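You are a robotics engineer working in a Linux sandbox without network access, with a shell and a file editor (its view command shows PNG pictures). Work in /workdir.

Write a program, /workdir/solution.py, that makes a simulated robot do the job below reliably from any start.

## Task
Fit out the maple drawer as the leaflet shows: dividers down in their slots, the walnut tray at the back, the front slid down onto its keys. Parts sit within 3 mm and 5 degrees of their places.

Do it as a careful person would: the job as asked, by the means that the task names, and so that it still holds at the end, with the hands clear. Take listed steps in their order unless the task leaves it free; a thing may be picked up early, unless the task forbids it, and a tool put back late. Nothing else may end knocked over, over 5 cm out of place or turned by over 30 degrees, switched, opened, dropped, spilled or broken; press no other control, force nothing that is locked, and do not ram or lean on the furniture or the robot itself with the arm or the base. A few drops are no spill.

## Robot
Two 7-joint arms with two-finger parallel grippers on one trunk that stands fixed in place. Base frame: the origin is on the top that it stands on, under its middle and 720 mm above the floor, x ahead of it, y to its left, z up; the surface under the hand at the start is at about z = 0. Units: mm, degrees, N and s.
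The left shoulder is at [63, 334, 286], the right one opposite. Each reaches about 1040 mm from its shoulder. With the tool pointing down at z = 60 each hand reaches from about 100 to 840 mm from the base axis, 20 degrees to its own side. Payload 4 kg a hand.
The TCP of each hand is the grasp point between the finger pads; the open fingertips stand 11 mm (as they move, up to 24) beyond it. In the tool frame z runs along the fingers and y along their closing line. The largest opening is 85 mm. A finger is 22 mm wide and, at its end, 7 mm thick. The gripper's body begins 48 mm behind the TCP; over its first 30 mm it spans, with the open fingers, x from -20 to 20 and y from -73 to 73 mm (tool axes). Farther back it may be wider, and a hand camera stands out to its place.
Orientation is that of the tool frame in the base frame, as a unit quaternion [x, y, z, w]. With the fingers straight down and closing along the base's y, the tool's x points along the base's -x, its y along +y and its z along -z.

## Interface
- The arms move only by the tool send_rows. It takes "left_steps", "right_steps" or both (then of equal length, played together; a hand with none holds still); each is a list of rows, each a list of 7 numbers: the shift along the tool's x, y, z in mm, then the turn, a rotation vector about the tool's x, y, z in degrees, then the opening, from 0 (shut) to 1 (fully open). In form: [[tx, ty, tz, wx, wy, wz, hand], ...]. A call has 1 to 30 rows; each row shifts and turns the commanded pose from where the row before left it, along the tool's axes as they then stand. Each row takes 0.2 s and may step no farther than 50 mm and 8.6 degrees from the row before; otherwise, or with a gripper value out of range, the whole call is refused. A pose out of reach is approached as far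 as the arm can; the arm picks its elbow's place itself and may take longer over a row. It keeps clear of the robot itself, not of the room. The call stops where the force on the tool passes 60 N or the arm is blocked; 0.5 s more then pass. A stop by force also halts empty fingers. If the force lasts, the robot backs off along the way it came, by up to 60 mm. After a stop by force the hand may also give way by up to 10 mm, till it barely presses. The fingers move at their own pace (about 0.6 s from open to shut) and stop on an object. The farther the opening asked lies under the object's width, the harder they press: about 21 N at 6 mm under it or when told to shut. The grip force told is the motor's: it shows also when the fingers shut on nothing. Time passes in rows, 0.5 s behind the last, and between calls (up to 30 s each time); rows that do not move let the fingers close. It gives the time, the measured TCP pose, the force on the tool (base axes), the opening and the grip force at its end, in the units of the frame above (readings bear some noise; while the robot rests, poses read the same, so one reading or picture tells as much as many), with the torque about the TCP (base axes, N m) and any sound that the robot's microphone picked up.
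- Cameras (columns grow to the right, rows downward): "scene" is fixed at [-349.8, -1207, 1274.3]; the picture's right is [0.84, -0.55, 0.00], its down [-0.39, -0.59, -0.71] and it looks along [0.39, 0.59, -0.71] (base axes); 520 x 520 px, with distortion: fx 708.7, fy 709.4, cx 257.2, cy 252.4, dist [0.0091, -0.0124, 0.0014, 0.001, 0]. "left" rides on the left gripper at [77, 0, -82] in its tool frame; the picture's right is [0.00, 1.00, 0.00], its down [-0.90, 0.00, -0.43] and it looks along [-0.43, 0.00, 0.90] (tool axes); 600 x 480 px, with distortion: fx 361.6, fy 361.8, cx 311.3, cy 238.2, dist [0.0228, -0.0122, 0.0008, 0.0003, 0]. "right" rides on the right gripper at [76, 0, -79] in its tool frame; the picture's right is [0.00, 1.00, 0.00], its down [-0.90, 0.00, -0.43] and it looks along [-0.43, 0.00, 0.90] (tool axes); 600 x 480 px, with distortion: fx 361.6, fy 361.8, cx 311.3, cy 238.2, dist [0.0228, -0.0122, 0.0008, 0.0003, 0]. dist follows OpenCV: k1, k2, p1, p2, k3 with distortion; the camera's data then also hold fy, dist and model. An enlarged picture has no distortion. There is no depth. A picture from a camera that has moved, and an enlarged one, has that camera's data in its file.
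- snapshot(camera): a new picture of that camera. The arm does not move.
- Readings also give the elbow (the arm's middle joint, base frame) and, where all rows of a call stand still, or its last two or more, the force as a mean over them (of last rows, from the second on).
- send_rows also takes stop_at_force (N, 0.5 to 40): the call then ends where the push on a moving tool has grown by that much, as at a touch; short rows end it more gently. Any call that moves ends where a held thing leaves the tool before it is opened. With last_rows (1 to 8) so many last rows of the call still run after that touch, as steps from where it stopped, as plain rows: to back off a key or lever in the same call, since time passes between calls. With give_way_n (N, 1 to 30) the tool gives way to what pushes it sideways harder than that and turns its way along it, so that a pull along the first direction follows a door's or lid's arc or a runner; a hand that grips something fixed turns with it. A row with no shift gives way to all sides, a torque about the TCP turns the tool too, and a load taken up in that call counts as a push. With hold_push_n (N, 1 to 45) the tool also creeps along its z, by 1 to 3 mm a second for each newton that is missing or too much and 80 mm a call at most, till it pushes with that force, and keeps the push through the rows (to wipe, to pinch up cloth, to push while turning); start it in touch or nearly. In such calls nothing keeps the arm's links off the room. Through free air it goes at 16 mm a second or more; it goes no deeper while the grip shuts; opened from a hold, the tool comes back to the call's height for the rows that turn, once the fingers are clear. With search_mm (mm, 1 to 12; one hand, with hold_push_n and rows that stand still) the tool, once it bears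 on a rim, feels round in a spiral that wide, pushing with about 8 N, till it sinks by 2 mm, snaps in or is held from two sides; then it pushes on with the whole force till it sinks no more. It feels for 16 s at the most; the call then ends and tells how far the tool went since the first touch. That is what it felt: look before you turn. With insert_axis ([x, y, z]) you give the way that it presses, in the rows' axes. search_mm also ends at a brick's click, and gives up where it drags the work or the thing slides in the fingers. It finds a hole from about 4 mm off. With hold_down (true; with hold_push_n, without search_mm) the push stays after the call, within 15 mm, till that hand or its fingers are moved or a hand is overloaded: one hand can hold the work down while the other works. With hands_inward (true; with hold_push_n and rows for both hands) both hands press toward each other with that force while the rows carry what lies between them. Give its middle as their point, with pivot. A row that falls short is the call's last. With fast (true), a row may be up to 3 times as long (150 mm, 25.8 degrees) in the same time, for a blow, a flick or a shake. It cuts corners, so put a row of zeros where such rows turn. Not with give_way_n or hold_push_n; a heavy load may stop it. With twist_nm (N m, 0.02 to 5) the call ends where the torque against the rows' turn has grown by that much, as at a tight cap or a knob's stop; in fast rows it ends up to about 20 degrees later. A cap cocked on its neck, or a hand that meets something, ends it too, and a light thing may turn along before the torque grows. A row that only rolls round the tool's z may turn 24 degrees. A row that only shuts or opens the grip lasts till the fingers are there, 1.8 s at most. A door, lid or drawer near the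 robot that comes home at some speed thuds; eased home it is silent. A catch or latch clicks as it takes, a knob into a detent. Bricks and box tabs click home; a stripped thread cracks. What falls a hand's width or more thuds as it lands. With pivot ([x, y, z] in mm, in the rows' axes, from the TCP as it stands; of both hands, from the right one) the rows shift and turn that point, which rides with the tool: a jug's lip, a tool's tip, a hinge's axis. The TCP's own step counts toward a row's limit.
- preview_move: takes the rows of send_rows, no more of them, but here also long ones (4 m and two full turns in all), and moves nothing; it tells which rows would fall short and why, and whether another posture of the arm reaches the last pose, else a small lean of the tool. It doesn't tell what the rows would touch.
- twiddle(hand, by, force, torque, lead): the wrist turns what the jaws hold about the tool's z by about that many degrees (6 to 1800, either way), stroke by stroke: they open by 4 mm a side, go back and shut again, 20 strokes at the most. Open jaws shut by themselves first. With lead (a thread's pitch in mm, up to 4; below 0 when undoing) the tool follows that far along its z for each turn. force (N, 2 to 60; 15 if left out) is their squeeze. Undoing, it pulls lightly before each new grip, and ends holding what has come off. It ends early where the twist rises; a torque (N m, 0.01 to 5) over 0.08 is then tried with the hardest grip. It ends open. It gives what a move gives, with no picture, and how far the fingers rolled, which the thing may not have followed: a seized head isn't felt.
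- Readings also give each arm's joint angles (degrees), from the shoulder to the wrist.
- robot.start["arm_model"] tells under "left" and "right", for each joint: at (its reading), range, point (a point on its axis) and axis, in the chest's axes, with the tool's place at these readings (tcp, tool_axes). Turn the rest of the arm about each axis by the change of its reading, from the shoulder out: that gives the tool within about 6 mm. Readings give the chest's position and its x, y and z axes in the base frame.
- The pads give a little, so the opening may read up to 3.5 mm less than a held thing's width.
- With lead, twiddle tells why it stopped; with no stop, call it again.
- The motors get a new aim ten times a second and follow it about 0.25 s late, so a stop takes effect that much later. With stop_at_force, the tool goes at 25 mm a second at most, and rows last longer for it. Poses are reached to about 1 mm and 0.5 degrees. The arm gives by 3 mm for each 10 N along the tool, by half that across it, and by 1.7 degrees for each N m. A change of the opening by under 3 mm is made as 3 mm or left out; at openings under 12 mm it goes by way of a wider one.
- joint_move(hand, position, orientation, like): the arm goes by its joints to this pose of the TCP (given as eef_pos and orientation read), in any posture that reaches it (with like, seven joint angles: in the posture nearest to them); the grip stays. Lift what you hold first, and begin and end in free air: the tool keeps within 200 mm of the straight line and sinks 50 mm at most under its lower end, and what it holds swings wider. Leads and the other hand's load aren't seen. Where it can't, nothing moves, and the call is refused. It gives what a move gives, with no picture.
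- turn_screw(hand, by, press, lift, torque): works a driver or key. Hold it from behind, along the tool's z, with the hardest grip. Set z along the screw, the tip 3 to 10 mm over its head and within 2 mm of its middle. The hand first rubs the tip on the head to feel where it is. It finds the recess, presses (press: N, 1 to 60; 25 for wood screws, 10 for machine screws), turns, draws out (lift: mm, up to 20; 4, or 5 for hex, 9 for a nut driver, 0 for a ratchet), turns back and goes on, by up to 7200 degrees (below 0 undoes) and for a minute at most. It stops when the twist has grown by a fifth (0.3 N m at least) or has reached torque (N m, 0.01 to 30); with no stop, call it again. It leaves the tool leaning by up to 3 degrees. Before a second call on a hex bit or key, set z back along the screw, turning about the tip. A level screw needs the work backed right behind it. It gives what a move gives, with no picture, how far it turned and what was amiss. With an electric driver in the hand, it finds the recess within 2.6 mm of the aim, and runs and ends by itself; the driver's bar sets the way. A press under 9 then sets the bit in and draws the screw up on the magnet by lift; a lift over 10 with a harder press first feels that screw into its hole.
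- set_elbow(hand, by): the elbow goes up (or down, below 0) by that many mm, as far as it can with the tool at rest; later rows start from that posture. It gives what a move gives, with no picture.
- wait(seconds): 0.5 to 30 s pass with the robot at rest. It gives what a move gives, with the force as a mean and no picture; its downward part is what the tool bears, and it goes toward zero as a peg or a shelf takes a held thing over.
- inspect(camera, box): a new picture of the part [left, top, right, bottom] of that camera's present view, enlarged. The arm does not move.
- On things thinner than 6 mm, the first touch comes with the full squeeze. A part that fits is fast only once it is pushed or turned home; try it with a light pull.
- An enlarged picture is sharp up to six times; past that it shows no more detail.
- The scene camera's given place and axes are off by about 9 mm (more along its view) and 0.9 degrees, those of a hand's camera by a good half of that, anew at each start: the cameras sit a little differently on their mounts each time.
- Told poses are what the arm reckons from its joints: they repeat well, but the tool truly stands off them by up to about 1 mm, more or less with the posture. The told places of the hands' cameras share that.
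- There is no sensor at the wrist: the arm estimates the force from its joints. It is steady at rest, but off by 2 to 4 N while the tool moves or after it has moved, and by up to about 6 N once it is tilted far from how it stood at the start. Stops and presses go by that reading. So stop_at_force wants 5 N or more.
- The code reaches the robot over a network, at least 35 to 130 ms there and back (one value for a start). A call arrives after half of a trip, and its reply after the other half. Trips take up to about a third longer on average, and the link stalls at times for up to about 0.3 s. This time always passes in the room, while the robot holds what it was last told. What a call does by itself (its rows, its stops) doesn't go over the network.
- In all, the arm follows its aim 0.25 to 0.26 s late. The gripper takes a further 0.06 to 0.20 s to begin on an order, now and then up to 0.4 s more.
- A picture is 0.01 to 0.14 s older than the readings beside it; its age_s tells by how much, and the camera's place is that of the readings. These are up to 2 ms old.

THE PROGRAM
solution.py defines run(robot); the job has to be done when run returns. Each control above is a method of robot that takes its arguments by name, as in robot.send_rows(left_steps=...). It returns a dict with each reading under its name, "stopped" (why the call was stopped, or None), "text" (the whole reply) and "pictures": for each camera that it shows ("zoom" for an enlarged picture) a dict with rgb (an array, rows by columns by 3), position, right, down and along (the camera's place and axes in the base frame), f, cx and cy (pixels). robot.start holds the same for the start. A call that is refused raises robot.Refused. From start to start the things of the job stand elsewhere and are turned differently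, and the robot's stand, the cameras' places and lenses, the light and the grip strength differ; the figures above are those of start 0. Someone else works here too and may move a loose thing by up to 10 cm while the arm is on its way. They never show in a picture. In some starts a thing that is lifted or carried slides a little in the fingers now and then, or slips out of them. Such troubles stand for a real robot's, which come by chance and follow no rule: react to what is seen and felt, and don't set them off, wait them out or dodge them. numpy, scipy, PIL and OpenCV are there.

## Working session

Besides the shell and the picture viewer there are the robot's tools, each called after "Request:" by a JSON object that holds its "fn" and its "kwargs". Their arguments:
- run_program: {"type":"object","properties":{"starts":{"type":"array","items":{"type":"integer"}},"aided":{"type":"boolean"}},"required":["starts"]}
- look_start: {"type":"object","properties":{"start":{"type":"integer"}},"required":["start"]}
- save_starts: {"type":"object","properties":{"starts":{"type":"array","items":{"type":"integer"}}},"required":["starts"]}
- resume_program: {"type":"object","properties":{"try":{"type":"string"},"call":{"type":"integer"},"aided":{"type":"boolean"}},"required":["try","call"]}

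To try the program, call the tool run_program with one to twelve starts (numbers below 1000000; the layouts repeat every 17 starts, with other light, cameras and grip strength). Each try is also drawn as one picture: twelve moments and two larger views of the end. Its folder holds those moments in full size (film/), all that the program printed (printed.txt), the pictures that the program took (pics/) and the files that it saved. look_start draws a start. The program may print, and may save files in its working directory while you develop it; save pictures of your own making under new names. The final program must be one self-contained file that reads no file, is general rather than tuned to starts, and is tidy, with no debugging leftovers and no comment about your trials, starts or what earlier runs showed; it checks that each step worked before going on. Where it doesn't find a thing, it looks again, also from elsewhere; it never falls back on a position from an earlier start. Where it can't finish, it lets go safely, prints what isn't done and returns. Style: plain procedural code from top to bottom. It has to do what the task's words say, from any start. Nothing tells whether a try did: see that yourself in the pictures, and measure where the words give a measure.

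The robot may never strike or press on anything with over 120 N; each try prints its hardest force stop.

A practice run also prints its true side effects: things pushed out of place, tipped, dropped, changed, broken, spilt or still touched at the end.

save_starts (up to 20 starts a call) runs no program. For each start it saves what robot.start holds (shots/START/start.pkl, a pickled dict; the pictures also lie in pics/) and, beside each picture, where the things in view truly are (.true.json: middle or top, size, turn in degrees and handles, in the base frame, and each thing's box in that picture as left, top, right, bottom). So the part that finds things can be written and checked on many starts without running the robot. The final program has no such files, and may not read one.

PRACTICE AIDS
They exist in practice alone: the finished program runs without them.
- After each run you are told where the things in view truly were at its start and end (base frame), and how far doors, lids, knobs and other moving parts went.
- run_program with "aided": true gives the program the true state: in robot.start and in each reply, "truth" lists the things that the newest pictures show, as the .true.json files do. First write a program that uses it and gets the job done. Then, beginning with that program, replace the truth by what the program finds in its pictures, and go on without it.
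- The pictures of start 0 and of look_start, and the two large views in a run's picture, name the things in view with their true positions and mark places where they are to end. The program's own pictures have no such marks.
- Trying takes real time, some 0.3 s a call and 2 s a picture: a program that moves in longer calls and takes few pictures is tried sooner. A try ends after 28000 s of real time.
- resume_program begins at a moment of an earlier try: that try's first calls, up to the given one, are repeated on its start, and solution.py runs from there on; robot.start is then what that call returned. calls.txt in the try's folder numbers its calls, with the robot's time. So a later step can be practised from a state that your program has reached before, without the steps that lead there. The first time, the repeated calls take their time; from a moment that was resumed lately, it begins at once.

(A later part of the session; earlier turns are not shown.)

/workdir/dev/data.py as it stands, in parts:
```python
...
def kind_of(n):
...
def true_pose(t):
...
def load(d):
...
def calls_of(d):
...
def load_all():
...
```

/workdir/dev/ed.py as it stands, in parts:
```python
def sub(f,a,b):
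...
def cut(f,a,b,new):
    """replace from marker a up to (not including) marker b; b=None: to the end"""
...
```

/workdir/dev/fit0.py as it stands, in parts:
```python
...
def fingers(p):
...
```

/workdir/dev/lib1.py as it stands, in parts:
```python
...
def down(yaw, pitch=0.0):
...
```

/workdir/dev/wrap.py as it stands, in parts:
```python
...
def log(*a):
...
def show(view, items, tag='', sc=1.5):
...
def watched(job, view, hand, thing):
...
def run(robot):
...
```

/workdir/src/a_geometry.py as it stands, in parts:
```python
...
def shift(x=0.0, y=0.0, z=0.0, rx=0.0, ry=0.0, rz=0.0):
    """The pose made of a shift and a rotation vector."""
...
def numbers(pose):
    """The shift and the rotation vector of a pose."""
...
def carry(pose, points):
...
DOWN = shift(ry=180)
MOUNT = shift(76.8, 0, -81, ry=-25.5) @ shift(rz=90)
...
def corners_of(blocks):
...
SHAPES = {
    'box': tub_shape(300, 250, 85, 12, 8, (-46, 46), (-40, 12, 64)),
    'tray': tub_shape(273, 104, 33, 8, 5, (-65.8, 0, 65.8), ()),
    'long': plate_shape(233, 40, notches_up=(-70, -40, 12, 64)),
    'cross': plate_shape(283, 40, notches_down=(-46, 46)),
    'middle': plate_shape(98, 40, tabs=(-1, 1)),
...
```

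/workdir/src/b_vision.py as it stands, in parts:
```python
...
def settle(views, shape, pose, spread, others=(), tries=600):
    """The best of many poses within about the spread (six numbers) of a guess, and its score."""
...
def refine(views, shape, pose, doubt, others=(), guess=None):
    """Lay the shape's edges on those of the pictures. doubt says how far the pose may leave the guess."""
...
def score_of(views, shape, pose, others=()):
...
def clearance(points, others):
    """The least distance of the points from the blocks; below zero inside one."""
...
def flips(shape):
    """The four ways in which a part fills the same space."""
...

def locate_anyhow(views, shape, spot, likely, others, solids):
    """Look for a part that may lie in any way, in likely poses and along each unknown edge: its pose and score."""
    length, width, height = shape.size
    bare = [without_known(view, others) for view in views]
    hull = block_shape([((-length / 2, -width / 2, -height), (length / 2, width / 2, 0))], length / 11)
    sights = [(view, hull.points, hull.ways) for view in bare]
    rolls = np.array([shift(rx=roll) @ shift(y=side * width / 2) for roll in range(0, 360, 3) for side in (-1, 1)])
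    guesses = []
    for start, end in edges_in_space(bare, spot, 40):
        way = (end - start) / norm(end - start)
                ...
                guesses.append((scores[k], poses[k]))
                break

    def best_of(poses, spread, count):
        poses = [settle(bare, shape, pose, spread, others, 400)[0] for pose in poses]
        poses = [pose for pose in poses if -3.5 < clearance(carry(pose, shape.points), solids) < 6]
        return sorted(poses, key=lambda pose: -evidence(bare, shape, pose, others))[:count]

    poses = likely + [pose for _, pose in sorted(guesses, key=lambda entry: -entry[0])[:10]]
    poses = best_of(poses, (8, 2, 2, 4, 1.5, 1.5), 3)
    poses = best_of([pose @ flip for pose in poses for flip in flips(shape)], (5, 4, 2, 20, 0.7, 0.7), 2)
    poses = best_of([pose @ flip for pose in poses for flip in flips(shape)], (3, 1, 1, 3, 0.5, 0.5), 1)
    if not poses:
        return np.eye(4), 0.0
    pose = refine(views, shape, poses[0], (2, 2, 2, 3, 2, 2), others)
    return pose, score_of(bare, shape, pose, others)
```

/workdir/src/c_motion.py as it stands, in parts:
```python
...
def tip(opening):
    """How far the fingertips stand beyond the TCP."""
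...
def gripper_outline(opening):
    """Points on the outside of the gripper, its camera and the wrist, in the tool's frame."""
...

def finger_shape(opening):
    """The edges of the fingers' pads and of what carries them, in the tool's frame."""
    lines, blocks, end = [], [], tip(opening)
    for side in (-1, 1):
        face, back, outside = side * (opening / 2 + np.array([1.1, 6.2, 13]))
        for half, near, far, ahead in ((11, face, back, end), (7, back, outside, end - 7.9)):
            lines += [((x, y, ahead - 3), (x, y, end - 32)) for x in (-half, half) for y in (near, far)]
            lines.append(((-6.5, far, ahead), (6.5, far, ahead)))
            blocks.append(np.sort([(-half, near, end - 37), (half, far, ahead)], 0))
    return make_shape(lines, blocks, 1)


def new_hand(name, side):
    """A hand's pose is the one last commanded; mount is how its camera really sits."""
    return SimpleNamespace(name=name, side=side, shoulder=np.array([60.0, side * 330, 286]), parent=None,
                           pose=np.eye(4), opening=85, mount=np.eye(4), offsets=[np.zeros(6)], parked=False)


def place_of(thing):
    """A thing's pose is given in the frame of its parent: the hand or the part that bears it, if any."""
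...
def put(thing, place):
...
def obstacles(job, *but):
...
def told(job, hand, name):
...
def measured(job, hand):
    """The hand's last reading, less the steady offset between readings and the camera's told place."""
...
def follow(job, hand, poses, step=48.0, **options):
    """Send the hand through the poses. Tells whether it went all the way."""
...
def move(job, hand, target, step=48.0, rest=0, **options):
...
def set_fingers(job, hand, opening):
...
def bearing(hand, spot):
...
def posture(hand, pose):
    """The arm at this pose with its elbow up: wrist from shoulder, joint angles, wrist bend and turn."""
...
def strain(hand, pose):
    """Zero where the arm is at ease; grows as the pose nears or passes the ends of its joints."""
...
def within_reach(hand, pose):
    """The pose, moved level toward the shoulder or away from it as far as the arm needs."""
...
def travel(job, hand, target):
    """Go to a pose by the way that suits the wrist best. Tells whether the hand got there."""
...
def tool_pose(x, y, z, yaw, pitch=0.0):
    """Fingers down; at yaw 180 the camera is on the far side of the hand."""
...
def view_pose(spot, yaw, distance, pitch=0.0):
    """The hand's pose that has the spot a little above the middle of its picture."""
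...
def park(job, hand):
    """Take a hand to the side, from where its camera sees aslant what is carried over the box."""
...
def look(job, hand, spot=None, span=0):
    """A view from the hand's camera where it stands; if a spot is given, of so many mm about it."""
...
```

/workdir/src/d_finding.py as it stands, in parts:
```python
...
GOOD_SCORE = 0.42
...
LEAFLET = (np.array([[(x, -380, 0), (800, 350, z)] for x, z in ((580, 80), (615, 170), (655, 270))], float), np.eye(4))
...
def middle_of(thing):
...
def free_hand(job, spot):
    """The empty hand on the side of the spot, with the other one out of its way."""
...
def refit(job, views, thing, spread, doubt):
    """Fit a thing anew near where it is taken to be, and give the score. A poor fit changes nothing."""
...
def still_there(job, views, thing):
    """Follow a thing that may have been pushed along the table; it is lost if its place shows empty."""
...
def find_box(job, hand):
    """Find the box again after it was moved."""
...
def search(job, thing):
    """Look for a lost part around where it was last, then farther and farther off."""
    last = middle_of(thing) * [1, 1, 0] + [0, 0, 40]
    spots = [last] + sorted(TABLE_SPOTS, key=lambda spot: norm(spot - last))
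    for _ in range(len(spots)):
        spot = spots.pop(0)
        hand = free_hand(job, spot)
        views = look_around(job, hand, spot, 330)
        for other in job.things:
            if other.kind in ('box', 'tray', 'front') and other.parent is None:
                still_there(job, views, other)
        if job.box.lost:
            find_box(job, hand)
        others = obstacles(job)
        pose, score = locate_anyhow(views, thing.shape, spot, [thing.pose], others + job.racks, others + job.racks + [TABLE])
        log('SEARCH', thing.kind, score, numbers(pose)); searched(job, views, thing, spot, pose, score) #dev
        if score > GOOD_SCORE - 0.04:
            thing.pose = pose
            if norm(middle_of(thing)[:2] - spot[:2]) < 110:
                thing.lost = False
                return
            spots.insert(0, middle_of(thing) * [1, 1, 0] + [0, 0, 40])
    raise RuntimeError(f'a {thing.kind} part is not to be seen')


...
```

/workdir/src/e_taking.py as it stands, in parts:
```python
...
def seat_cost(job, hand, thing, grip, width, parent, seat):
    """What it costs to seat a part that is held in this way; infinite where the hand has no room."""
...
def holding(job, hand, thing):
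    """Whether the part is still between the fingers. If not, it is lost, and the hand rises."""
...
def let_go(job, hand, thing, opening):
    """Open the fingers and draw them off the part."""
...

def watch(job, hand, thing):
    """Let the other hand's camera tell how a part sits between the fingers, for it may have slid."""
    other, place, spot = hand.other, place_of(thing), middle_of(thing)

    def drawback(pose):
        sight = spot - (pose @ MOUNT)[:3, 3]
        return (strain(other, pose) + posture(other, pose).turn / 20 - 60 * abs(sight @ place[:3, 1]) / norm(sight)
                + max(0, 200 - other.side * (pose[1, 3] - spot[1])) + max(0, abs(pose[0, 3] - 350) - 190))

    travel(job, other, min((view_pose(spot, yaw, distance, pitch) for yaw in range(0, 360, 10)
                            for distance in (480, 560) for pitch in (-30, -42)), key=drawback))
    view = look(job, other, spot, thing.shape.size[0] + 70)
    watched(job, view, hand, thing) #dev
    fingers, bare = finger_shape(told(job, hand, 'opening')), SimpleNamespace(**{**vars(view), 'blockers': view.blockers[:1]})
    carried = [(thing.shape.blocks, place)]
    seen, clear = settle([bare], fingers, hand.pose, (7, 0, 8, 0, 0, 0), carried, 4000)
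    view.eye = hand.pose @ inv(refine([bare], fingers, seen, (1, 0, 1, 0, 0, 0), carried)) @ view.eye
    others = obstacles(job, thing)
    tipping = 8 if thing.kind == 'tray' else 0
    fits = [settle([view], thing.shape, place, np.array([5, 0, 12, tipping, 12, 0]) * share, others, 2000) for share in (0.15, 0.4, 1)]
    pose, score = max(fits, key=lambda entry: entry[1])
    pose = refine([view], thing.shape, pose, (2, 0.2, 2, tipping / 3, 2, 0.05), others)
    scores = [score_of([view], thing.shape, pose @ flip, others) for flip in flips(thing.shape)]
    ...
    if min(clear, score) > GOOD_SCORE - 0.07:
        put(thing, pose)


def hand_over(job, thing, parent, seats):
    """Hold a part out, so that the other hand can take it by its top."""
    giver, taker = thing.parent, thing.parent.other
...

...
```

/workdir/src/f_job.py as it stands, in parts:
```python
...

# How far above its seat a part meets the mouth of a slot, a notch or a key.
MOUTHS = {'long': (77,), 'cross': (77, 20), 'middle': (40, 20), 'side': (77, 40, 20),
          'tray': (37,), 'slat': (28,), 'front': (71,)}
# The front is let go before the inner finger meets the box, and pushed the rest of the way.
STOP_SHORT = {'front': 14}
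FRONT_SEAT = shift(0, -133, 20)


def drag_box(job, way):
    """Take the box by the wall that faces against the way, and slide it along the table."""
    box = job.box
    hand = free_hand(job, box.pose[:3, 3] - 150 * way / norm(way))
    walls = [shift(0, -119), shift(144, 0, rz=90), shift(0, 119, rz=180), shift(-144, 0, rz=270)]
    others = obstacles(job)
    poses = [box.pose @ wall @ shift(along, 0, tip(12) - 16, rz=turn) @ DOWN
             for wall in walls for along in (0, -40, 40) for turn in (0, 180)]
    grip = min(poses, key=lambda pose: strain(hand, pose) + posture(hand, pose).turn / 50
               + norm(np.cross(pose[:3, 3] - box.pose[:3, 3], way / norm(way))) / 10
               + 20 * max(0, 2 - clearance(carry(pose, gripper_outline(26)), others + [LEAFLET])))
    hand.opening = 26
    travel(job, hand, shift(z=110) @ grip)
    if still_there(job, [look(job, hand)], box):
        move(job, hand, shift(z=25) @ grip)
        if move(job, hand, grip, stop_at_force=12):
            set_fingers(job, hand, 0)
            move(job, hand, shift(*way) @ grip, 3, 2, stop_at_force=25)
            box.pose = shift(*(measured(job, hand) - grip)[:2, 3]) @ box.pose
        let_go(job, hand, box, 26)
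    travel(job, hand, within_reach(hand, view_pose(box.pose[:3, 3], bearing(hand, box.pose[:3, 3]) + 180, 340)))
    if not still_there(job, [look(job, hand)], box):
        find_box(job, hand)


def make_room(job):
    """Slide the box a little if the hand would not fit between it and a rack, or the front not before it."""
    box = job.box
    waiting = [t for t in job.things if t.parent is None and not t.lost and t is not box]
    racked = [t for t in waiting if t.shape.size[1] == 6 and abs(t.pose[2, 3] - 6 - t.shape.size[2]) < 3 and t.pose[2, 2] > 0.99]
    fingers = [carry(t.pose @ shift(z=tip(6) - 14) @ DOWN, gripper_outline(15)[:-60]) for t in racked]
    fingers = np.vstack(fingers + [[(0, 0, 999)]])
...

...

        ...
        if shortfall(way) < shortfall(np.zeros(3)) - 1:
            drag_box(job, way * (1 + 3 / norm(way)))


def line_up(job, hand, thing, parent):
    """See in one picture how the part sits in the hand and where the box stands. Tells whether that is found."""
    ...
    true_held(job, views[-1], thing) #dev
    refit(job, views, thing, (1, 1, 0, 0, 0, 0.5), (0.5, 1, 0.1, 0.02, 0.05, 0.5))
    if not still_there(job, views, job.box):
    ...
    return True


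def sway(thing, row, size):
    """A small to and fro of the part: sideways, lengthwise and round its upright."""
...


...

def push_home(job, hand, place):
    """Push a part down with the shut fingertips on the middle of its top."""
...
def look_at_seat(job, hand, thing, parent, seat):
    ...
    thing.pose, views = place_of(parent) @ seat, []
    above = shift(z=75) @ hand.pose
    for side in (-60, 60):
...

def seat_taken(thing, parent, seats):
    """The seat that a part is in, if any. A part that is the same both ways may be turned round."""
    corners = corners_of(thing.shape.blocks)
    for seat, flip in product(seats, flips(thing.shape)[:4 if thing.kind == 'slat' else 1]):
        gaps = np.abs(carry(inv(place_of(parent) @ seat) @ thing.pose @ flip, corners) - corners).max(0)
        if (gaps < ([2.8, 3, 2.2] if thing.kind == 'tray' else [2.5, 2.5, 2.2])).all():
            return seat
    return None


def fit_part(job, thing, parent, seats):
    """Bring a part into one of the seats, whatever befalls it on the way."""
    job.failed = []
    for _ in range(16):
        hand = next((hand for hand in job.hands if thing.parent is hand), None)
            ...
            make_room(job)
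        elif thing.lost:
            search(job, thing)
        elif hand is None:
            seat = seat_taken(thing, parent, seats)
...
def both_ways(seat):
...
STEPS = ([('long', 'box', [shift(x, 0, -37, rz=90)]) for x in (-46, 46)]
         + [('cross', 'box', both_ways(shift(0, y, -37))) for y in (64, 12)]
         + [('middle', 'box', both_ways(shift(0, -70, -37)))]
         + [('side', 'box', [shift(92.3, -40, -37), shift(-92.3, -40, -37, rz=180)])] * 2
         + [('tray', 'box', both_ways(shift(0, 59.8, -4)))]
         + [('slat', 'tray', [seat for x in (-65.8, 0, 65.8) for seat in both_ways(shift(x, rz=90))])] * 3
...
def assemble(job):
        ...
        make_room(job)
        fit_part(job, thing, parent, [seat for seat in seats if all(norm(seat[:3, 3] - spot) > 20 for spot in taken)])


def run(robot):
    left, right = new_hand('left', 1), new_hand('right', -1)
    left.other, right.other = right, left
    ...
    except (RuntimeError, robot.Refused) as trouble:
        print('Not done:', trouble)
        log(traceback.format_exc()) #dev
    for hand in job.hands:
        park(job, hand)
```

```bash
cd /workdir; cat > /tmp/t21.py <<'E'
exec(open('dev/data.py').read()); load_all()
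W=pickle.load(open('/tmp/W.pkl','rb'))
def mid(kind,P):
    b=SHAPES[kind].blocks.reshape(-1,3); return carry(P,(b.min(0)+b.max(0))/2)
for k,w in enumerate(W):
    v=w.views[0]; job=w.job; hand=next(h for h in job.hands if h.name==w.spot); thing=next(t for t in job.things if t.parent is hand)
    place=place_of(thing); box=job.box
    others=obstacles(job,box)
    seen,clear=settle([v],box.shape,box.pose,(3,3,3,0,0,0.3),others,1500)
    seen=refine([v],box.shape,seen,(2,2,2,0.05,0.05,0.2),others,box.pose)
    d=(seen-box.pose)[:3,3]@place[:3,:3]
    v.eye=box.pose@inv(seen)@v.eye
    others = obstacles(job, thing)
    tipping = 8 if thing.kind == 'tray' else 0
    fits = [settle([v], thing.shape, place, np.array([5, 0, 12, tipping, 12, 0]) * share, others, 2000) for share in (0.15, 0.4, 1)]
    pose, score = max(fits, key=lambda entry: entry[1])
    pose = refine([v], thing.shape, pose, (2, 0.2, 2, tipping / 3, 2, 0.05), others)
    e=((np.array(w.truth[0]['centre'])-mid(w.kind,pose))@pose[:3,:3]).round(1) if w.truth else None
    print(k,w.run[9:],w.kind,round(clear,2),d.round(1),round(score,2),numbers(inv(place)@pose)[[0,2,4]].round(1),'| err',e,'tilt',w.truth and w.truth[0]['tilt'],v.image.shape[:2])
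E
python3 /tmp/t21.py
```

```text
0 start9 long 0.69 [-0.8 -0.6 -0.7] 0.68 [ 0.1 -0.3 -0.2] | err [-0.7  0.4 -0.5] tilt 0 (479, 600)
1 start9 long 0.72 [ 1.3 -2.1  1.9] 0.58 [-1.4 -1.7  0.4] | err [1.6 0.  1.2] tilt 0 (479, 600)
2 start9 cross 0.69 [ 1.  -1.6 -0.5] 0.63 [-0.3 -0.9 -0. ] | err [-0.3 -0.9  0.5] tilt 0 (479, 600)
3 start9 cross 0.7 [ 1.3 -1.9 -1.4] 0.66 [-0.3 -0.2 -0. ] | err [ 0.  -0.1 -0.1] tilt 0 (479, 600)
4 start9 middle 0.78 [ 1.  -1.1 -1.4] 0.63 [-0.3 -0.7 -0.1] | err [-0.1 -0.8  0.2] tilt 0 (479, 600)
5 start9 side 0.7 [ 1.1 -1.1 -1.1] 0.54 [-1.8  2.3 -2.5] | err [ 0.2 -0.6  0.1] tilt 3 (479, 600)
6 start9 side 0.66 [-1.8  0.   1.6] 0.58 [-0.   0.2  0.2] | err [-0.  -0.4  0.4] tilt 0 (479, 600)
7 start9 tray 0.6 [ 1.6 -0.5  0.4] 0.65 [-0.4 -1.7  0. ] | err [-0.  -0.8  0.8] tilt 0 (479, 600)
8 start9 slat 0.68 [-1.   1.3  1.4] 0.52 [-0.   0.7  0.2] | err [-0.9 -0.2  0.2] tilt 0 (479, 600)
9 start9 slat 0.66 [-1.4  2.6  1.9] 0.54 [ 1.5 -0.6 -0.4] | err [-2.9  0.4  1.6] tilt 0 (479, 600)
10 start9 slat 0.59 [-1.4  1.6  2.2] 0.53 [ 0.5  0.1 -0.5] | err [-1.9 -0.4  1. ] tilt 0 (479, 600)
11 start9 front 0.64 [ 1.5  1.1 -1. ] 0.44 [ -2.  -10.3   0.1] | err [ 1.  -0.8  9.3] tilt 0 (479, 600)
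12 start0 long 0.63 [-1.6 -0.7 -0.3] 0.55 [-0.1 -5.4  0.4] | err [-0.7  0.5  0.5] tilt 0 (479, 600)
13 start0 long 0.67 [-1.8  0.1 -0. ] 0.58 [-1.  -1.   0.3] | err [ 0.3 -0.2  0.9] tilt 0 (479, 600)
14 start0 cross 0.65 [-0.3  2.   0.8] 0.62 [ 0.  -1.9  0.2] | err [-0.5  1.1  0.1] tilt 0 (479, 600)
15 start0 cross 0.67 [-0.3  1.7  0.6] 0.68 [-0.5  0.1 -0. ] | err [-0.7  0.3  0.3] tilt 1 (479, 600)
16 start0 middle 0.75 [-0.8  2.4  0.5] 0.65 [0.4 0.6 0.2] | err [-1.5 -0.1  0.1] tilt 0 (479, 600)
17 start0 side 0.69 [ 0.3 -2.   0.1] 0.57 [ 0.2  0.9 -0.4] | err [ 0.2 -0.3  0.4] tilt 0 (479, 600)
18 start0 side 0.75 [-0.9  1.4  1.6] 0.59 [0.2 0.4 0.3] | err [-1.3  0.4  0.7] tilt 0 (479, 600)
19 start0 tray 0.69 [ 0.8 -1.4  0.4] 0.61 [-1.6  0.1 -0.2] | err [1.6 0.5 0.3] tilt 1 (479, 600)
20 start0 slat 0.7 [1.7 0.7 1.4] 0.56 [-2.   0.8 -0.5] | err [ 1.6  0.  -0.8] tilt 0 (479, 600)
21 start0 slat 0.72 [ 0.4 -0.1  1.3] 0.52 [ 0.1  1.1 -0.3] | err [-0.9  0.4  0.2] tilt 0 (479, 600)
22 start0 slat 0.68 [0.8 0.1 0.9] 0.53 [ 0.2  0.8 -0.2] | err [-0.2 -0.   0.4] tilt 0 (479, 600)
23 start0 front 0.57 [ 1.3 -0.3 -0.3] 0.68 [-0.8 -0.3 -0.2] | err [ 0.6 -0.7 -0.1] tilt 1 (479, 600)
24 start8 long 0.62 [ 3.2  0.7 -2.2] 0.51 [-0.7 -0.7 -0.1] | err [ 1.8  1.  -0.4] tilt 0 (479, 600)
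25 start8 long 0.61 [-0.3  0.5  1.6] 0.57 [-0.4 -4.7  0.3] | err [-0.4  0.8  1.8] tilt 0 (479, 600)
26 start8 long 0.62 [-0.7  0.6  1.3] 0.56 [-1.  -0.5  7.6] | err [-1.2  0.   1.4] tilt 7 (479, 600)
27 start8 long 0.63 [-0.4 -0.1  1.9] 0.55 [-0.1 -0.8  9.5] | err [-1.5 -0.1  1.5] tilt 9 (479, 600)
28 start8 cross 0.61 [-0.4  3.8 -3.3] 0.64 [-1.5 -0.8  0.2] | err [0.7 0.7 0. ] tilt 1 (479, 600)
29 start8 cross 0.65 [ 0.3  2.5 -1.8] 0.55 [-1.  -0.1  0.3] | err [-0.7  1.7 -0.4] tilt 1 (479, 600)
30 start8 cross 0.66 [ 0.4  2.7 -1.8] 0.57 [ 0.2  0.7 11.7] | err [0.  0.9 0.8] tilt 12 (479, 600)
31 start8 middle 0.65 [-1.4  2.9 -0.1] 0.69 [-0.5  0.6 -0.1] | err [0.6 1.  1.4] tilt 0 (479, 600)
32 start8 side 0.59 [-1.2  2.   0.8] 0.63 [-1.1 -4.3 -1.1] | err [0.1 1.  2.7] tilt 1 (479, 600)
33 start8 side 0.67 [ 1.  -1.5  1.4] 0.7 [  0.4 -12.7  -0.2] | err [-0.2 -1.6  2.3] tilt 0 (479, 600)
34 start8 tray 0.6 [-0.1  0.9  1.2] 0.56 [ 0.6  0.8 -0.1] | err [-0.9  1.   1.2] tilt 0 (479, 600)
35 start8 slat 0.66 [0.8 1.5 0.8] 0.6 [-0.8  0.4 -0.2] | err [ 1.  -0.3  2.3] tilt 0 (479, 600)
36 start8 slat 0.65 [0.5 0.4 1.2] 0.55 [-1.1  0.6 -0.3] | err [ 1.6 -0.4  2.3] tilt 0 (479, 600)
37 start8 slat 0.64 [-2.6  0.1 -1.2] 0.61 [ 4.4 -2.   2.8] | err [-1.  -1.   0.6] tilt 176 (479, 600)
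38 start8 front 0.57 [-0.8  2.4 -2.4] 0.55 [3.2 1.8 0.5] | err [-3.9 -1.  -2.3] tilt 0 (479, 600)
39 start8 front 0.59 [-0.9  1.1 -2.7] 0.47 [-4.9 -1.4 -1.2] | err [1.3 1.1 1.8] tilt 1 (479, 600)
40 start8 front 0.58 [-0.9  1.8 -3.1] 0.53 [-0.3 -0.1 -0.5] | err [-0.5  1.5  0.4] tilt 0 (479, 600)
41 start8 front 0.58 [-1.6  1.8 -2.6] 0.62 [-0.1 -0.7 -0.2] | err [-0.3  2.   1.1] tilt 0 (479, 600)
42 start8 front 0.59 [ 0.5  1.9 -1.9] 0.57 [-1.3 -1.6 -0.4] | err [0.6 0.9 1.4] tilt 0 (479, 600)
43 start7 long 0.57 [-0.7  1.2 -0.5] 0.54 [ 1.   0.9 -0. ] | err [ 0.2  1.2 -0.8] tilt 0 (479, 600)
44 start7 long 0.65 [-0.6  1.6 -0.7] 0.56 [ 0.6  0.7 -0.1] | err [1.  0.4 0.3] tilt 0 (479, 600)
45 start7 long 0.61 [-0.4  1.4 -0.9] 0.53 [-2.6  0.4 -7.6] | err [1.3 0.2 0.1] tilt 8 (479, 600)
46 start7 long 0.63 [-0.6  1.6 -1.3] 0.57 [ 3.5 -0.2 17.3] | err [0.2 0.8 0.2] tilt 17 (479, 600)
47 start7 long 0.56 [-0.4  1.8 -1.3] 0.45 [ -2.2   1.1 -15.3] | err [ 0.5  1.2 -0.1] tilt 15 (479, 600)
48 start7 long 0.63 [-0.4  1.5 -1.4] 0.58 [ 2.7 -0.  15.6] | err [0.7 0.7 0.3] tilt 15 (479, 600)
49 start7 long 0.59 [-0.5  1.6 -1. ] 0.45 [ -2.1   1.1 -15.4] | err [ 0.4  1.2 -0.7] tilt 15 (479, 600)
50 start7 long 0.63 [-0.4  1.6 -0.8] 0.55 [0.7 1.8 8.9] | err [ 0.1  0.9 -0.4] tilt 9 (479, 600)
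51 start7 long 0.62 [-0.5  1.6 -1.2] 0.49 [-1.8  1.6 -7.8] | err [ 0.7  1.1 -0.7] tilt 8 (479, 600)
52 start7 long 0.65 [-0.8  1.6 -1.1] 0.58 [ 4.  -0.8 17.4] | err [ 1.2  1.  -0. ] tilt 18 (479, 600)
53 start7 long 0.59 [-0.7  1.5 -0.9] 0.49 [ -2.5   1.5 -15.9] | err [ 0.   1.7 -0.3] tilt 16 (479, 600)
54 start7 cross 0.65 [ 1.9  0.8 -1. ] 0.58 [-0.5  0.7  0. ] | err [1.  0.1 0. ] tilt 0 (479, 600)
55 start7 cross 0.67 [1.2 1.2 0.2] 0.63 [ 0.7  0.1 -0.2] | err [-0.5  1.   0.3] tilt 0 (479, 600)
56 start7 cross 0.66 [0.4 1.5 0.4] 0.59 [0.8 1.2 0. ] | err [0.  1.5 0.6] tilt 0 (479, 600)
57 start7 middle 0.72 [-0.3 -0.7  0. ] 0.61 [ 0.4  0.7 -0.2] | err [-0.4 -1.2 -0.6] tilt 0 (479, 600)
58 start7 side 0.74 [-0.9 -0.7  0.2] 0.59 [-0.2  0.4 -0.6] | err [ 0.1 -1.3  0.3] tilt 0 (479, 600)
59 start7 side 0.63 [ 1.9 -0.7  0.8] 0.53 [-0.1 -0.8 -0.1] | err [ 0.9 -0.1  0.3] tilt 0 (479, 600)
60 start7 side 0.72 [ 1.  -0.2  0.8] 0.53 [-0.4  0.2 -0. ] | err [0.6 0.6 0. ] tilt 0 (479, 600)
61 start7 tray 0.62 [-0.5 -0.8 -0.7] 0.51 [-1.   0.   0.3] | err [0.3 0.3 0.3] tilt 1 (479, 600)
62 start7 slat 0.65 [ 0.7 -0.5  0.1] 0.55 [-0.2  1.2  0.7] | err [ 0.1  0.7 -0.7] tilt 0 (479, 600)
63 start7 slat 0.69 [-0.9 -0.5  1.1] 0.57 [ 0.9  0.6 -0.5] | err [-1.1 -0.4  0.5] tilt 0 (479, 600)
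64 start7 slat 0.61 [0.1 0.  0.3] 0.59 [-0.3  3.3  0.1] | err [ 1.2 -0.  -1.5] tilt 0 (479, 600)
65 start7 front 0.56 [ 1.1 -0.3 -0.5] 0.65 [-1.4 -1.  -0.1] | err [ 0.9  0.7 -0.1] tilt 0 (479, 600)
```

```bash
cd /workdir; for d in runs/017_start8 runs/016_start2 runs/017_start9 runs/016_start5; do echo $d; awk '/===== front/{f=1} f' $d/log.txt | grep -E "pushed|refit front|refit box|LOWERED" | tail -22 | cut -c1-120; done; grep -A28 "^\[269\]" runs/017_start7/log.txt | cut -c1-130
```

```text
runs/017_start8
[474] refit front 0.59 [-0.02 -1.71  1.15 -0.03 -0.42 -0.01]
[477] refit front 0.4 [ 0.05  0.04 -0.17  0.02 -0.    0.  ]
[483] refit front 0.38 [ 0.01 -0.61 -0.01  0.    0.01  0.32]
[488] refit front 0.33 [-0.03  0.52  0.01  0.   -0.   -0.18]
[490] LOWERED 1.2 [-0.78  0.33 14.74 -0.06 -0.23  0.06] [0.9, 0.2, -6.2]
[495] pushed [-1.19 -0.15 -1.82  0.2   0.07  0.26] [0.8, 6.5, 13.1]
[500] refit box 0.65 [-0.29  1.45 -0.24 -0.13 -0.1  -0.02]
[500] refit front 0.59 [-0.4  -1.3   1.55 -0.13 -0.4  -0.05]
[503] refit front 0.38 [ 0.05 -0.21 -0.21  0.02  0.    0.02]
[509] refit front 0.36 [ 0.07 -0.53  0.   -0.   -0.    0.05]
[514] refit front 0.39 [-0.37  0.3   0.04 -0.   -0.   -0.04]
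[516] LOWERED 1.2 [ 0.44 -0.17 15.   -0.12 -0.24 -0.21] [2.3, 0.1, -4.9]
[521] pushed [ 0.36  0.05 -1.64 -0.03  0.12  0.22] [1.2, 5.2, 13.8]
[526] refit box 0.67 [-0.08  0.89 -0.04 -0.06  0.01  0.06]
[526] refit front 0.59 [ 0.29 -1.36  1.68 -0.06 -0.34 -0.05]
[529] refit front 0.39 [ 0.06  0.11 -0.22  0.02  0.   -0.01]
[535] refit front 0.34 [-0.03 -0.71  0.    0.    0.    0.08]
[540] refit front 0.38 [ 0.14 -0.25  0.01 -0.   -0.01  0.03]
[542] LOWERED 1.2 [-0.11  0.2  14.64 -0.19 -0.04 -0.09] [1.8, 1.1, -6.9]
[547] pushed [-1.09  0.26 -1.86  0.06  0.02  0.12] [0.2, 2.7, -1.1]
[552] refit box 0.67 [-0.09  1.02  0.16  0.08 -0.08 -0.02]
[552] refit front 0.59 [ 0.08 -1.57  1.29 -0.06 -0.23 -0.02]
runs/016_start2
[318] refit front 0.59 [ 0.37 -0.08 -0.14 -0.01 -0.01 -0.03]
[326] refit front 0.35 [-0.15 -0.13  0.02  0.   -0.01  0.02]
[330] refit front 0.34 [-0.05 -0.18 -0.    0.   -0.    0.  ]
[332] LOWERED 1.2 [ 0.32  0.38 14.73  0.25  0.06 -0.34] [0.6, 0.9, -5.0]
[337] pushed [ 0.74  0.3  -2.34  0.24 -0.01  0.34] [0.4, 0.7, 4.0]
[342] refit box 0.72 [ 0.6   1.61  0.67 -0.23  0.05 -0.19]
[342] refit front 0.54 [-0.54 -1.61  1.94  0.29  0.09  0.05]
[344] refit front 0.36 [ 0.35 -0.02 -0.33  0.03 -0.    0.04]
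[350] refit front 0.33 [ 0.23 -0.04  0.01  0.   -0.01 -0.02]
[354] refit front 0.33 [ 0.21 -0.05  0.03 -0.   -0.01 -0.07]
[356] LOWERED 1.2 [-0.02  0.39 15.02  0.06 -0.02  0.07] [1.3, 0.0, -2.6]
[361] pushed [ 0.07  0.27 -0.87  0.15  0.07 -0.07] [-1.6, 4.7, 16.3]
[366] refit box 0.7 [-0.03  0.21 -0.15  0.12  0.02 -0.05]
[366] refit front 0.56 [ 0.01 -0.87  1.78 -0.43  0.07  0.18]
runs/017_start9
[338] refit front 0.58 [-0.02 -0.11 -0.18  0.02  0.    0.07]
[347] refit front 0.46 [ 0.09  0.73  0.01 -0.    0.    0.1 ]
[352] refit front 0.42 [0.05 0.06 0.01 0.   0.   0.05]
[354] LOWERED 1.2 [ 0.62  0.77 14.43  0.11  0.01  0.19] [0.4, 1.1, -5.2]
[359] pushed [-0.53  0.41 -2.24  0.23 -0.03 -0.04] [-2.9, 4.1, 14.6]
[364] refit box 0.64 [ 0.51  1.16  1.21 -0.17 -0.05 -0.17]
[364] refit front 0.53 [ 0.56 -1.26  1.66 -0.27  0.03  0.01]
runs/016_start5
[297] refit front 0.6 [ 0.08 -0.02 -0.26  0.01 -0.   -0.  ]
[303] refit front 0.48 [ 0.58  0.88  0.05 -0.    0.    0.02]
[307] refit front 0.43 [ 0.22 -0.16 -0.04  0.   -0.01  0.33]
[309] LOWERED 1.2 [ 0.07  0.15 15.03  0.26  0.13  0.24] [0.9, 0.1, -3.7]
[314] pushed [ 0.15  0.13 -1.46 -0.03  0.28 -0.34] [-0.9, 2.2, 16.5]
[319] refit box 0.61 [-1.82  0.75  0.36  0.25  0.    0.18]
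[319] refit front 0.61 [ 1.92 -0.4   1.48 -0.63  0.07  0.02]
[269] refit box 0.66 [ 0.16  0.18 -0.58 -0.07 -0.03  0.01]
[269] refit cross 0.72 [-0.64  0.39 -0.53  0.25 -0.25 -0.01]
[269] ===== cross
[269] grip cross right fit -10/-6 w 6.0 [-0.  0. 10.  0. -0.  0.] room 2.3 turn 116
[270] travel left [450. 570. 290.] -97 True [-30.7, 41.0, 29.3, 61.9, -33.1, 110.3, -27.3]
[272] travel right [355. 285. 170.] 0 True [53.3, 69.5, -65.9, 29.1, 59.5, 96.9, 100.0]
[273] unwind [63.7, 60.9, -2.7, 30.5, 2.3, 88.4, 114.9] [ 64.  61.   0.  31.   0.  88. 116.] [ 0.28  0.58 -2.11 -0.21 -0.03  0.19]
[275] refit cross 0.78 [ 0.    1.1   0.07  0.14  0.   -0.17]
[278] closed 6.0 23.3 [ 0.69 -0.45  0.96 -0.08 -0.02 -0.11] [0.1, 0.0, 1.5]
[280] travel right [373. -52. 164.] -164 True [67.9, 27.2, 37.5, 105.4, -20.2, 54.2, -5.7]
[281] TRUE [0.3 1.1 0.4] tilt 1
[281] refit cross 0.56 [-0.04  0.09  0.    0.    0.   -0.23]
[281] refit box 0.6 [-1.55 -1.01 -0.18 -0.02 -0.02 -0.18]
[282] travel left [247. 295. 410.] -70 True [-16.2, -18.8, 25.1, 115.8, -31.7, 95.9, -70.2]
[283] SLIDE 0.63 [ 1.81  0.66  0.38  0.78 -0.22  0.1 ]
[286] TRUE [1.1 1.3 1. ] tilt 0
[286] refit cross 0.52 [-0.02  0.06  0.    0.    0.    0.07]
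[286] refit box 0.57 [ 0.16 -0.22 -0.17  0.02 -0.02  0.02]
[290] LOWERED 1.2 [ 0.29 -0.06  0.47 -0.32  0.22  0.08] [-0.2, -0.5, 1.5]
[296] refit box 0.56 [-0.    0.11  0.13  0.01  0.09 -0.12]
[296] refit cross 0.71 [ 0.64 -0.56 -1.17 -0.28  0.44 -0.08]
[296] grip cross right fit -20/-20 w 6.0 [-0.  0. 20.  0. -0.  0.] room 4.5 turn 26
[297] travel left [450. 570. 290.] -97 True [-30.2, 41.2, 30.6, 62.0, -33.8, 110.4, -27.0]
[298] travel right [373. -51. 161.] -165 True [68.7, 27.0, 38.5, 106.4, -21.2, 53.1, -5.3]
[299] refit cross 0.73 [0.   0.3  0.05 0.01 0.   0.22]
[302] closed 6.0 23.5 [ 0.09 -0.17 -0.83 -0.17 -0.11 -0.31] [0.5, 0.4, 1.8]
[304] travel right [374. -51. 155.] -165 True [68.0, 28.3, 37.9, 105.2, -21.1, 54.1, -4.9]
[305] TRUE [0.8 1.6 1.8] tilt 0
[305] refit cross 0.53 [-0.01 -0.03  0.01  0.    0.   -0.29]
[305] refit box 0.62 [ 0.77 -0.05  0.02  0.04  0.01  0.04]
[306] travel left [248. 296. 412.] -70 True [-14.9, -18.6, 25.7, 114.9, -31.4, 96.0, -71.0]
[307] SLIDE 0.59 [ 1.1   0.95  1.58  1.15 -0.03  0.14]
```

```bash
cd /workdir; cat > /tmp/t22.py <<'E'
exec(open('dev/data.py').read()); load_all()
for d in ['runs/017_start9','runs/017_start8','runs/016_start5']:
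    C=calls_of(d)
    T={}
    for n,k,r in C[-12:]:
        if isinstance(r,dict):
            for t in r.get('truth',[]): T[t['name']]=t
    for n,t in T.items():
        if 'front' in n or 'box' in n or 'tray' in n: print(d,{k:v for k,v in t.items() if k not in('box','boxes')})
E
python3 /tmp/t22.py; ls runs/017_start9 | tail -8; grep -n "^35[0-9]\|^36[0-9]" runs/017_start9/calls.txt | cut -c1-150
```

```text
runs/017_start9 {'name': 'maple drawer box', 'centre': [327.0, 25.0, 43.0], 'size': [300.0, 256.0, 85.0], 'yaw': 0.0, 'tilt': 0, 'foot_top_z': [0.0, 85.0]}
runs/017_start9 {'name': 'walnut top tray', 'centre': [328.0, 86.0, 65.0], 'size': [273.0, 104.0, 33.0], 'yaw': 0.0, 'tilt': 0, 'foot_top_z': [48.0, 81.0]}
runs/017_start9 {'name': 'sage drawer front', 'centre': [327.0, -118.0, 53.0], 'size': [310.0, 40.0, 105.0], 'yaw': 0.0, 'tilt': 1, 'foot_top_z': [0.0, 106.0]}
runs/017_start8 {'name': 'maple drawer box', 'centre': [368.0, -42.0, 43.0], 'size': [300.0, 256.0, 85.0], 'yaw': -86.0, 'tilt': 0, 'foot_top_z': [0.0, 85.0]}
runs/017_start8 {'name': 'walnut top tray', 'centre': [428.0, -39.0, 65.0], 'size': [273.0, 104.0, 33.0], 'yaw': -86.0, 'tilt': 0, 'foot_top_z': [48.0, 81.0]}
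runs/017_start8 {'name': 'sage drawer front', 'centre': [226.0, -52.0, 53.0], 'size': [310.0, 40.0, 105.0], 'yaw': -86.0, 'tilt': 1, 'foot_top_z': [1.0, 106.0]}
runs/016_start5 {'name': 'maple drawer box', 'centre': [269.0, -53.0, 43.0], 'size': [300.0, 256.0, 85.0], 'yaw': 180.0, 'tilt': 0, 'foot_top_z': [0.0, 85.0]}
runs/016_start5 {'name': 'walnut top tray', 'centre': [270.0, -116.0, 65.0], 'size': [273.0, 104.0, 33.0], 'yaw': 180.0, 'tilt': 0, 'foot_top_z': [48.0, 81.0]}
runs/016_start5 {'name': 'sage drawer front', 'centre': [269.0, 89.0, 53.0], 'size': [310.0, 40.0, 105.0], 'yaw': 180.0, 'tilt': 0, 'foot_top_z': [1.0, 106.0]}
fit352front.jpg
fit364box.jpg
fit364front.jpg
log.txt
notes.pkl
pics
printed.txt
solution.py
350:350 817.3 s send_rows
351:351 819.8 s send_rows
352:352 819.9 s snapshot
353:353 826.8 s send_rows
354:354 833.5 s send_rows
355:355 834.7 s send_rows
356:356 835.9 s send_rows
357:357 837.3 s send_rows
358:358 838.2 s send_rows
359:359 841.4 s send_rows
360:360 842.8 s send_rows
361:361 844.2 s send_rows
362:362 844.4 s snapshot
363:363 846.0 s send_rows
364:364 846.2 s snapshot
365:365 854.0 s send_rows
366:366 857.4 s send_rows
367:367 861.2 s joint_move
368:368 862.5 s send_rows
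369:369 865.5 s send_rows
```

View /workdir/runs/017_start9/fit364front.jpg

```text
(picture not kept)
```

```bash
cd /workdir; cat > /tmp/t23.py <<'E'
exec(open('dev/data.py').read()); load_all()
for d in sys.argv[1:]:
    C=calls_of(d); out=[]
    for n,k,r in C:
        if isinstance(r,dict) and n in('snapshot','inspect'):
            T={kind_of(t['name']):t for t in r.get('truth',[])}
            if 'box' in T and 'tray' in T and T['tray']['centre'][2]==65:
                rel=(inv(true_pose(T['box']))@true_pose(T['tray']))[:2,3].round(1)
                if not out or norm(rel-out[-1][1])>0.1: out.append((r.get('n'),rel))
    print(d,*[f'{a}:{b}' for a,b in out])
E
python3 /tmp/t23.py runs/016_start[1235] runs/017_*
```

```text
runs/016_start1 299:[-0.8 59.1] 319:[ 0.2 59. ] 383:[ 1.2 59. ]
runs/016_start2 252:[-0.4 59.2] 273:[-1.3 58.1] 340:[-1.4 59.1]
runs/016_start3 260:[-0.3 59.1] 348:[-1.5 60.1]
runs/016_start5 232:[ 1. 59.] 252:[-1. 60.]
runs/017_start0 256:[ 1.3 59.8] 278:[ 0.3 59.6] 330:[ 1.3 59.8] 359:[ 0.3 59.6]
runs/017_start7 453:[ 0.1 59.1] 500:[-0.9 59.4] 522:[-0.6 60.3]
runs/017_start8 301:[ 0.4 60.1] 417:[ 0.2 57.1] 445:[ 1.2 57.1] 509:[ 1.1 56.1] 524:[ 1.2 57.1]
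runs/017_start9 261:[ 0. 58.] 286:[ 0. 59.] 308:[ 1. 58.]
```

```bash
cd /workdir; cp -r src /tmp/src_v2; cat > /tmp/e1.py <<'E'
exec(open('dev/ed.py').read())
cut('c_motion.py','def finger_shape','def new_hand','')
cut('e_taking.py','def watch','def hand_over','''def watch(job, hand, thing, parent):
    """Let the other hand's camera tell how a part hangs over its parent, for it may have slid in the fingers."""
    other, place, spot = hand.other, place_of(thing), middle_of(thing)

    def drawback(pose):
        sight = spot - (pose @ MOUNT)[:3, 3]
        return (strain(other, pose) + posture(other, pose).turn / 20 - 60 * abs(sight @ place[:3, 1]) / norm(sight)
                + max(0, 200 - other.side * (pose[1, 3] - spot[1])) + max(0, abs(pose[0, 3] - 350) - 190))

    travel(job, other, min((view_pose(spot, yaw, distance, pitch) for yaw in range(0, 360, 10)
                            for distance in (480, 560) for pitch in (-30, -42)), key=drawback))
    view = look(job, other, spot - [0, 0, 20], max(320, thing.shape.size[0] + 70))
    watched(job, view, hand, thing) #dev
    guess, others = place_of(parent), obstacles(job, parent)
    seen, clear = settle([view], parent.shape, guess, (3, 3, 3, 0, 0, 0.3), others, 1500)
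    view.eye = guess @ inv(refine([view], parent.shape, seen, (2, 2, 2, 0.05, 0.05, 0.2), others, guess)) @ view.eye
    others = obstacles(job, thing)
    spread = np.array([5, 0, 12, 8 * (thing.kind == 'tray'), 14, 0])
    pose, score = max((settle([view], thing.shape, place, spread * share, others, 2000) for share in (0.15, 0.4, 1)),
                      key=lambda entry: entry[1])
    pose = refine([view], thing.shape, pose, spread / 4 + [0, 0.2, 0, 0, 0, 0.05], others)
    ways = flips(thing.shape)[::{'tray': 4, 'slat': 4, 'front': 2}.get(thing.kind, 1)]
    scores = [score_of([view], thing.shape, pose @ way, others) - 0.04 * (k > 0) for k, way in enumerate(ways)]
    log('SLIDE', round(clear, 2), round(score, 2), numbers(inv(place) @ pose), np.round(scores, 2)); show(view, [(thing.shape, pose, others)], 'obs') #dev
    if min(clear, score) > GOOD_SCORE - 0.07:
        put(thing, pose @ ways[np.argmax(scores)])
    return numbers(inv(place) @ place_of(thing))


''')
sub('b_vision.py','''    poses = best_of([pose @ flip for pose in poses for flip in flips(shape)], (3, 1, 1, 3, 0.5, 0.5), 1)
    if not poses:
        return np.eye(4), 0.0
    pose = refine(views, shape, poses[0], (2, 2, 2, 3, 2, 2), others)
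''','''    poses = best_of([pose @ flip for pose in poses for flip in flips(shape)], (3, 1, 1, 3, 0.5, 0.5), 1)
    if not poses:
        return np.eye(4), 0.0
    pose = refine(views, shape, poses[0], (2, 2, 2, 3, 2, 2), others)
    pose = max((pose @ flip for flip in flips(shape)),
               key=lambda pose: score_of(bare, shape, pose, others) + 0.005 * np.sum(pose[:3, :3] * last[:3, :3]))
''')
sub('b_vision.py','def locate_anyhow(views, shape, spot, likely, others, solids):\n    """Look for a part that may lie in any way, in likely poses and along each unknown edge: its pose and score."""',
 'def locate_anyhow(views, shape, spot, last, others, solids):\n    """Look for a part that may lie in any way, where it was last and along each unknown edge: its pose and score."""')
sub('b_vision.py','poses = likely + [pose for','poses = [last] + [pose for')
sub('d_finding.py','spot, [thing.pose], others','spot, thing.pose, others')
sub('d_finding.py','''            thing.pose = pose
''','''            thing.pose = pose @ flips(thing.shape)[2 * int(thing.kind == 'slat' and pose[2, 2] < 0)]
''')
cut('f_job.py','# How far above','def make_room','''# How far above its seat a part meets the mouth of a slot, a notch or a key.
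MOUTHS = {'long': (77,), 'cross': (77, 20), 'middle': (40, 20), 'side': (77, 40, 20),
          'tray': (37,), 'slat': (28,), 'front': (70,)}
# The front is let go before the inner finger meets the box, and pushed the rest of the way.
STOP_SHORT = {'front': 13}
FRONT_SEAT = shift(0, -133.5, 21)
TRAY_SEAT = shift(0, 59.8, -4)


def drag(job, thing, way):
    """Take the box or the tray by a wall, and slide it along on what bears it."""
    place, (length, width, _), wall = place_of(thing), thing.shape.size, 12 if thing is job.box else 8
    hand = free_hand(job, place[:3, 3] - 150 * way / norm(way))
    others = obstacles(job) + [LEAFLET]
    poses = [place @ shift(rz=side) @ shift(along, (wall - (length if side % 180 else width)) / 2, tip(wall) - 16, rz=turn) @ DOWN
             for side in range(0, 360, 90) for along in (0, -33, 33) for turn in (0, 180)]
    grip = min(poses, key=lambda pose: strain(hand, pose) + posture(hand, pose).turn / 50
               + norm(np.cross(pose[:3, 3] - place[:3, 3], way / norm(way))) / 10
               + 20 * max(0, 2 - clearance(carry(pose, gripper_outline(wall + 14)), others)))
    hand.opening = wall + 14
    travel(job, hand, shift(z=110) @ grip)
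    if still_there(job, [look(job, hand)], thing):
        grip = place_of(thing) @ inv(place) @ grip
        move(job, hand, shift(z=25) @ grip)
        if move(job, hand, grip, stop_at_force=12):
            set_fingers(job, hand, 0)
            move(job, hand, shift(*way) @ grip, 3, 2, stop_at_force=25)
            put(thing, shift(*(measured(job, hand) - grip)[:2, 3]) @ place_of(thing))
        let_go(job, hand, thing, wall + 14)
    spot = job.box.pose[:3, 3]
    travel(job, hand, within_reach(hand, view_pose(spot, bearing(hand, spot) + 180, 340)))
    views = [look(job, hand)]
    if not still_there(job, views, job.box):
        find_box(job, hand)
    elif thing is not job.box:
        refit(job, views, thing, (3, 5, 1, 0, 0, 1), (3, 5, 0.5, 0.1, 0.1, 1))


''')
sub('f_job.py','drag_box(job, way * (1 + 3 / norm(way)))','drag(job, box, way * (1 + 3 / norm(way)))')
sub('f_job.py','refit(job, views, thing, (1, 1, 0, 0, 0, 0.5), (0.5, 1, 0.1, 0.02, 0.05, 0.5))','refit(job, views, thing, (0, 1, 0, 0, 0, 0.5), (0.03, 1, 0.03, 0.02, 0.02, 0.5))')
cut('f_job.py','def sway','def push_home','''def sway(kind, row, height):
    """A small to and fro of a part at this height over its seat; it keeps off a wall till it is past its rim."""
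    side, along, twist = np.sin(2 * np.pi * row / np.array([8, 10, 13]))
    x, y = 1.1 * along, 1.2 * side
    if kind == 'front':
        return shift(1.8 * along, 2 + 0.6 * side)
    if kind == 'side':
        x += np.interp(height, (10, 16, 24, 30, 66, 73), (0, 0.7, 0.7, 0, 0, -1))
    if kind == 'tray':
        y = np.interp(height, (22, 32), (0.5, -2.5)) + 0.4 * side
    return shift(x, y, rz=np.degrees(1.44 * twist / SHAPES[kind].size[0]))


def lower(job, hand, thing, goal):
    """Let a part down, swaying all the while and slowly at each mouth. Gives the height left above its seat."""
    mouths, end = MOUTHS[thing.kind], STOP_SHORT.get(thing.kind, -1.5)
    heights = [mouths[0] + 4]
    while heights[-1] > end:
        heights.append(max(end, heights[-1] - (0.33 if any(abs(heights[-1] - mouth) < 4 for mouth in mouths) else 1.5)))
    facing = shift(rz=0 if goal[:3, 1] @ job.box.pose[:3, 1] > 0 or thing.kind != 'tray' else 180)
    poses = []
    for row, z in enumerate(heights + [end] * 2):
        aside = numbers(facing @ sway(thing.kind, row, z) @ facing) * min(1, (z - end) / 6)
        poses.append(goal @ shift(z=z) @ shift(*aside) @ inv(thing.pose))
    follow(job, hand, poses, stop_at_force=12)
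    log('LOWERED', 1, numbers(inv(goal) @ measured(job, hand) @ thing.pose), told(job, hand, 'ft_force')) #dev
    return (inv(goal) @ measured(job, hand) @ thing.pose)[2, 3] - end


def insert(job, hand, thing, parent, seats):
    """Carry a part over its seat, line it up and let it down. Gives the seat where it was let go, if it was."""
    entry, aside = MOUTHS[thing.kind][0], -6 * (thing.kind == 'front')
    seat = min(seats, key=lambda seat: seat_cost(job, hand, thing, inv(thing.pose), thing.width, parent, seat))

    def over(height, y=aside):
        return place_of(parent) @ seat @ shift(0, y, height) @ inv(thing.pose)

    hover = 110 + thing.shape.size[2] - (place_of(parent) @ seat)[2, 3]
    if not travel(job, hand, over(hover)):
        if holding(job, hand, thing):
            set_down(job, hand, thing)
        return None
    if not holding(job, hand, thing) or not line_up(job, hand, thing, parent):
        return None
    slide = watch(job, hand, thing, parent)
    if norm(slide[3:]) > 90:
        return None
    if job.jammed and abs(slide[4]) > 3:
        job.bias = np.clip(job.bias + 0.6 * np.sign(slide[4]), -1.5, 1.5)
    move(job, hand, over(hover))
    move(job, hand, over(entry + 7), 5, 2, stop_at_force=12)
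    if not holding(job, hand, thing) or not line_up(job, hand, thing, parent):
        return None
    job.jammed = lower(job, hand, thing, place_of(parent) @ seat @ shift(job.bias)) > 7.5
    if not holding(job, hand, thing):
        return None
    if not job.jammed:
        let_go(job, hand, thing, thing.width + 7)
        return seat
    move(job, hand, over(hover, 0), 5, stop_at_force=25)
    holding(job, hand, thing)
    return None


''')
sub('f_job.py','above = shift(z=75) @ hand.pose','above = shift(z=40 + 0.35 * thing.shape.size[0]) @ hand.pose')
cut('f_job.py','def seat_taken','def fit_part','''def seat_taken(thing, parent, seats):
    """The seat that a part is in, if any. It can stand too high, but not too low."""
    corners = corners_of(thing.shape.blocks)
    for seat in seats:
        gaps = carry(inv(place_of(parent) @ seat) @ place_of(thing), corners) - corners
        if np.abs(gaps[:, :2]).max() < 3 and -4 < gaps[:, 2].min() and gaps[:, 2].max() < 2.5:
            return seat
    return None


''')
sub('f_job.py','''    job.failed = []
    for _ in range(16):''','''    job.failed, job.jammed, job.bias = [], False, 0
    for _ in range(20):''')
sub('f_job.py','''        elif thing.lost:
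            search(job, thing)
''','''        elif hand is None and any(t.lost for t in job.things):
            search(job, thing if thing.lost else next(t for t in job.things if t.lost))
''')
sub('f_job.py',"both_ways(shift(0, 59.8, -4))","both_ways(TRAY_SEAT)")
sub('f_job.py','''for spot in taken)])
''','''for spot in taken)])
        if into == 'tray' and norm(parent.pose[:2, 3] - TRAY_SEAT[:2, 3]) > 1.8:
            log('room tray', numbers(parent.pose)) #dev
            drag(job, parent, job.box.pose[:3, :3] @ ((TRAY_SEAT - parent.pose)[:3, 3] * [1, 1, 0] + [0, 0.7, 0]))
''')
sub('f_job.py','''        print('Not done:', trouble)
        log(traceback.format_exc()) #dev
    for hand in job.hands:
        park(job, hand)
''','''        print(f'Stopped: {trouble}. Not fitted:', ', '.join(step[0] for step in STEPS[sum(t.seated for t in job.things):]))
        log(traceback.format_exc()) #dev
    for hand in job.hands:
        for thing in job.things:
            if thing.parent is hand:
                set_down(job, hand, thing)
        park(job, hand)
''')
sub('e_taking.py','def watch(','''def set_down(job, hand, thing):
    """Put what the hand holds on the freest spot of the table."""
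    points = np.vstack([carry(thing.pose, thing.shape.points[::3]), gripper_outline(thing.width + 9)[::3]])
    others = obstacles(job, thing) + job.racks + [LEAFLET]
    poses = [tool_pose(x, hand.side * y, points[:, 2].max(), yaw)
             for x in range(150, 551, 50) for y in range(0, 451, 50) for yaw in range(0, 360, 30)]
    pose = min(poses, key=lambda pose: strain(hand, pose) - 3 * min(45, clearance(carry(pose, points), others)))
    log('hold: set down', numbers(pose)) #dev
    park(job, hand.other)
    if travel(job, hand, shift(z=25) @ pose):
        move(job, hand, shift(z=-5) @ pose, 4, stop_at_force=8)
    if holding(job, hand, thing):
        let_go(job, hand, thing, thing.width + 9)
    thing.lost = True


def watch(''')
E
python3 /tmp/e1.py && python3 dev/build.py
```

```text
1452 lines
```

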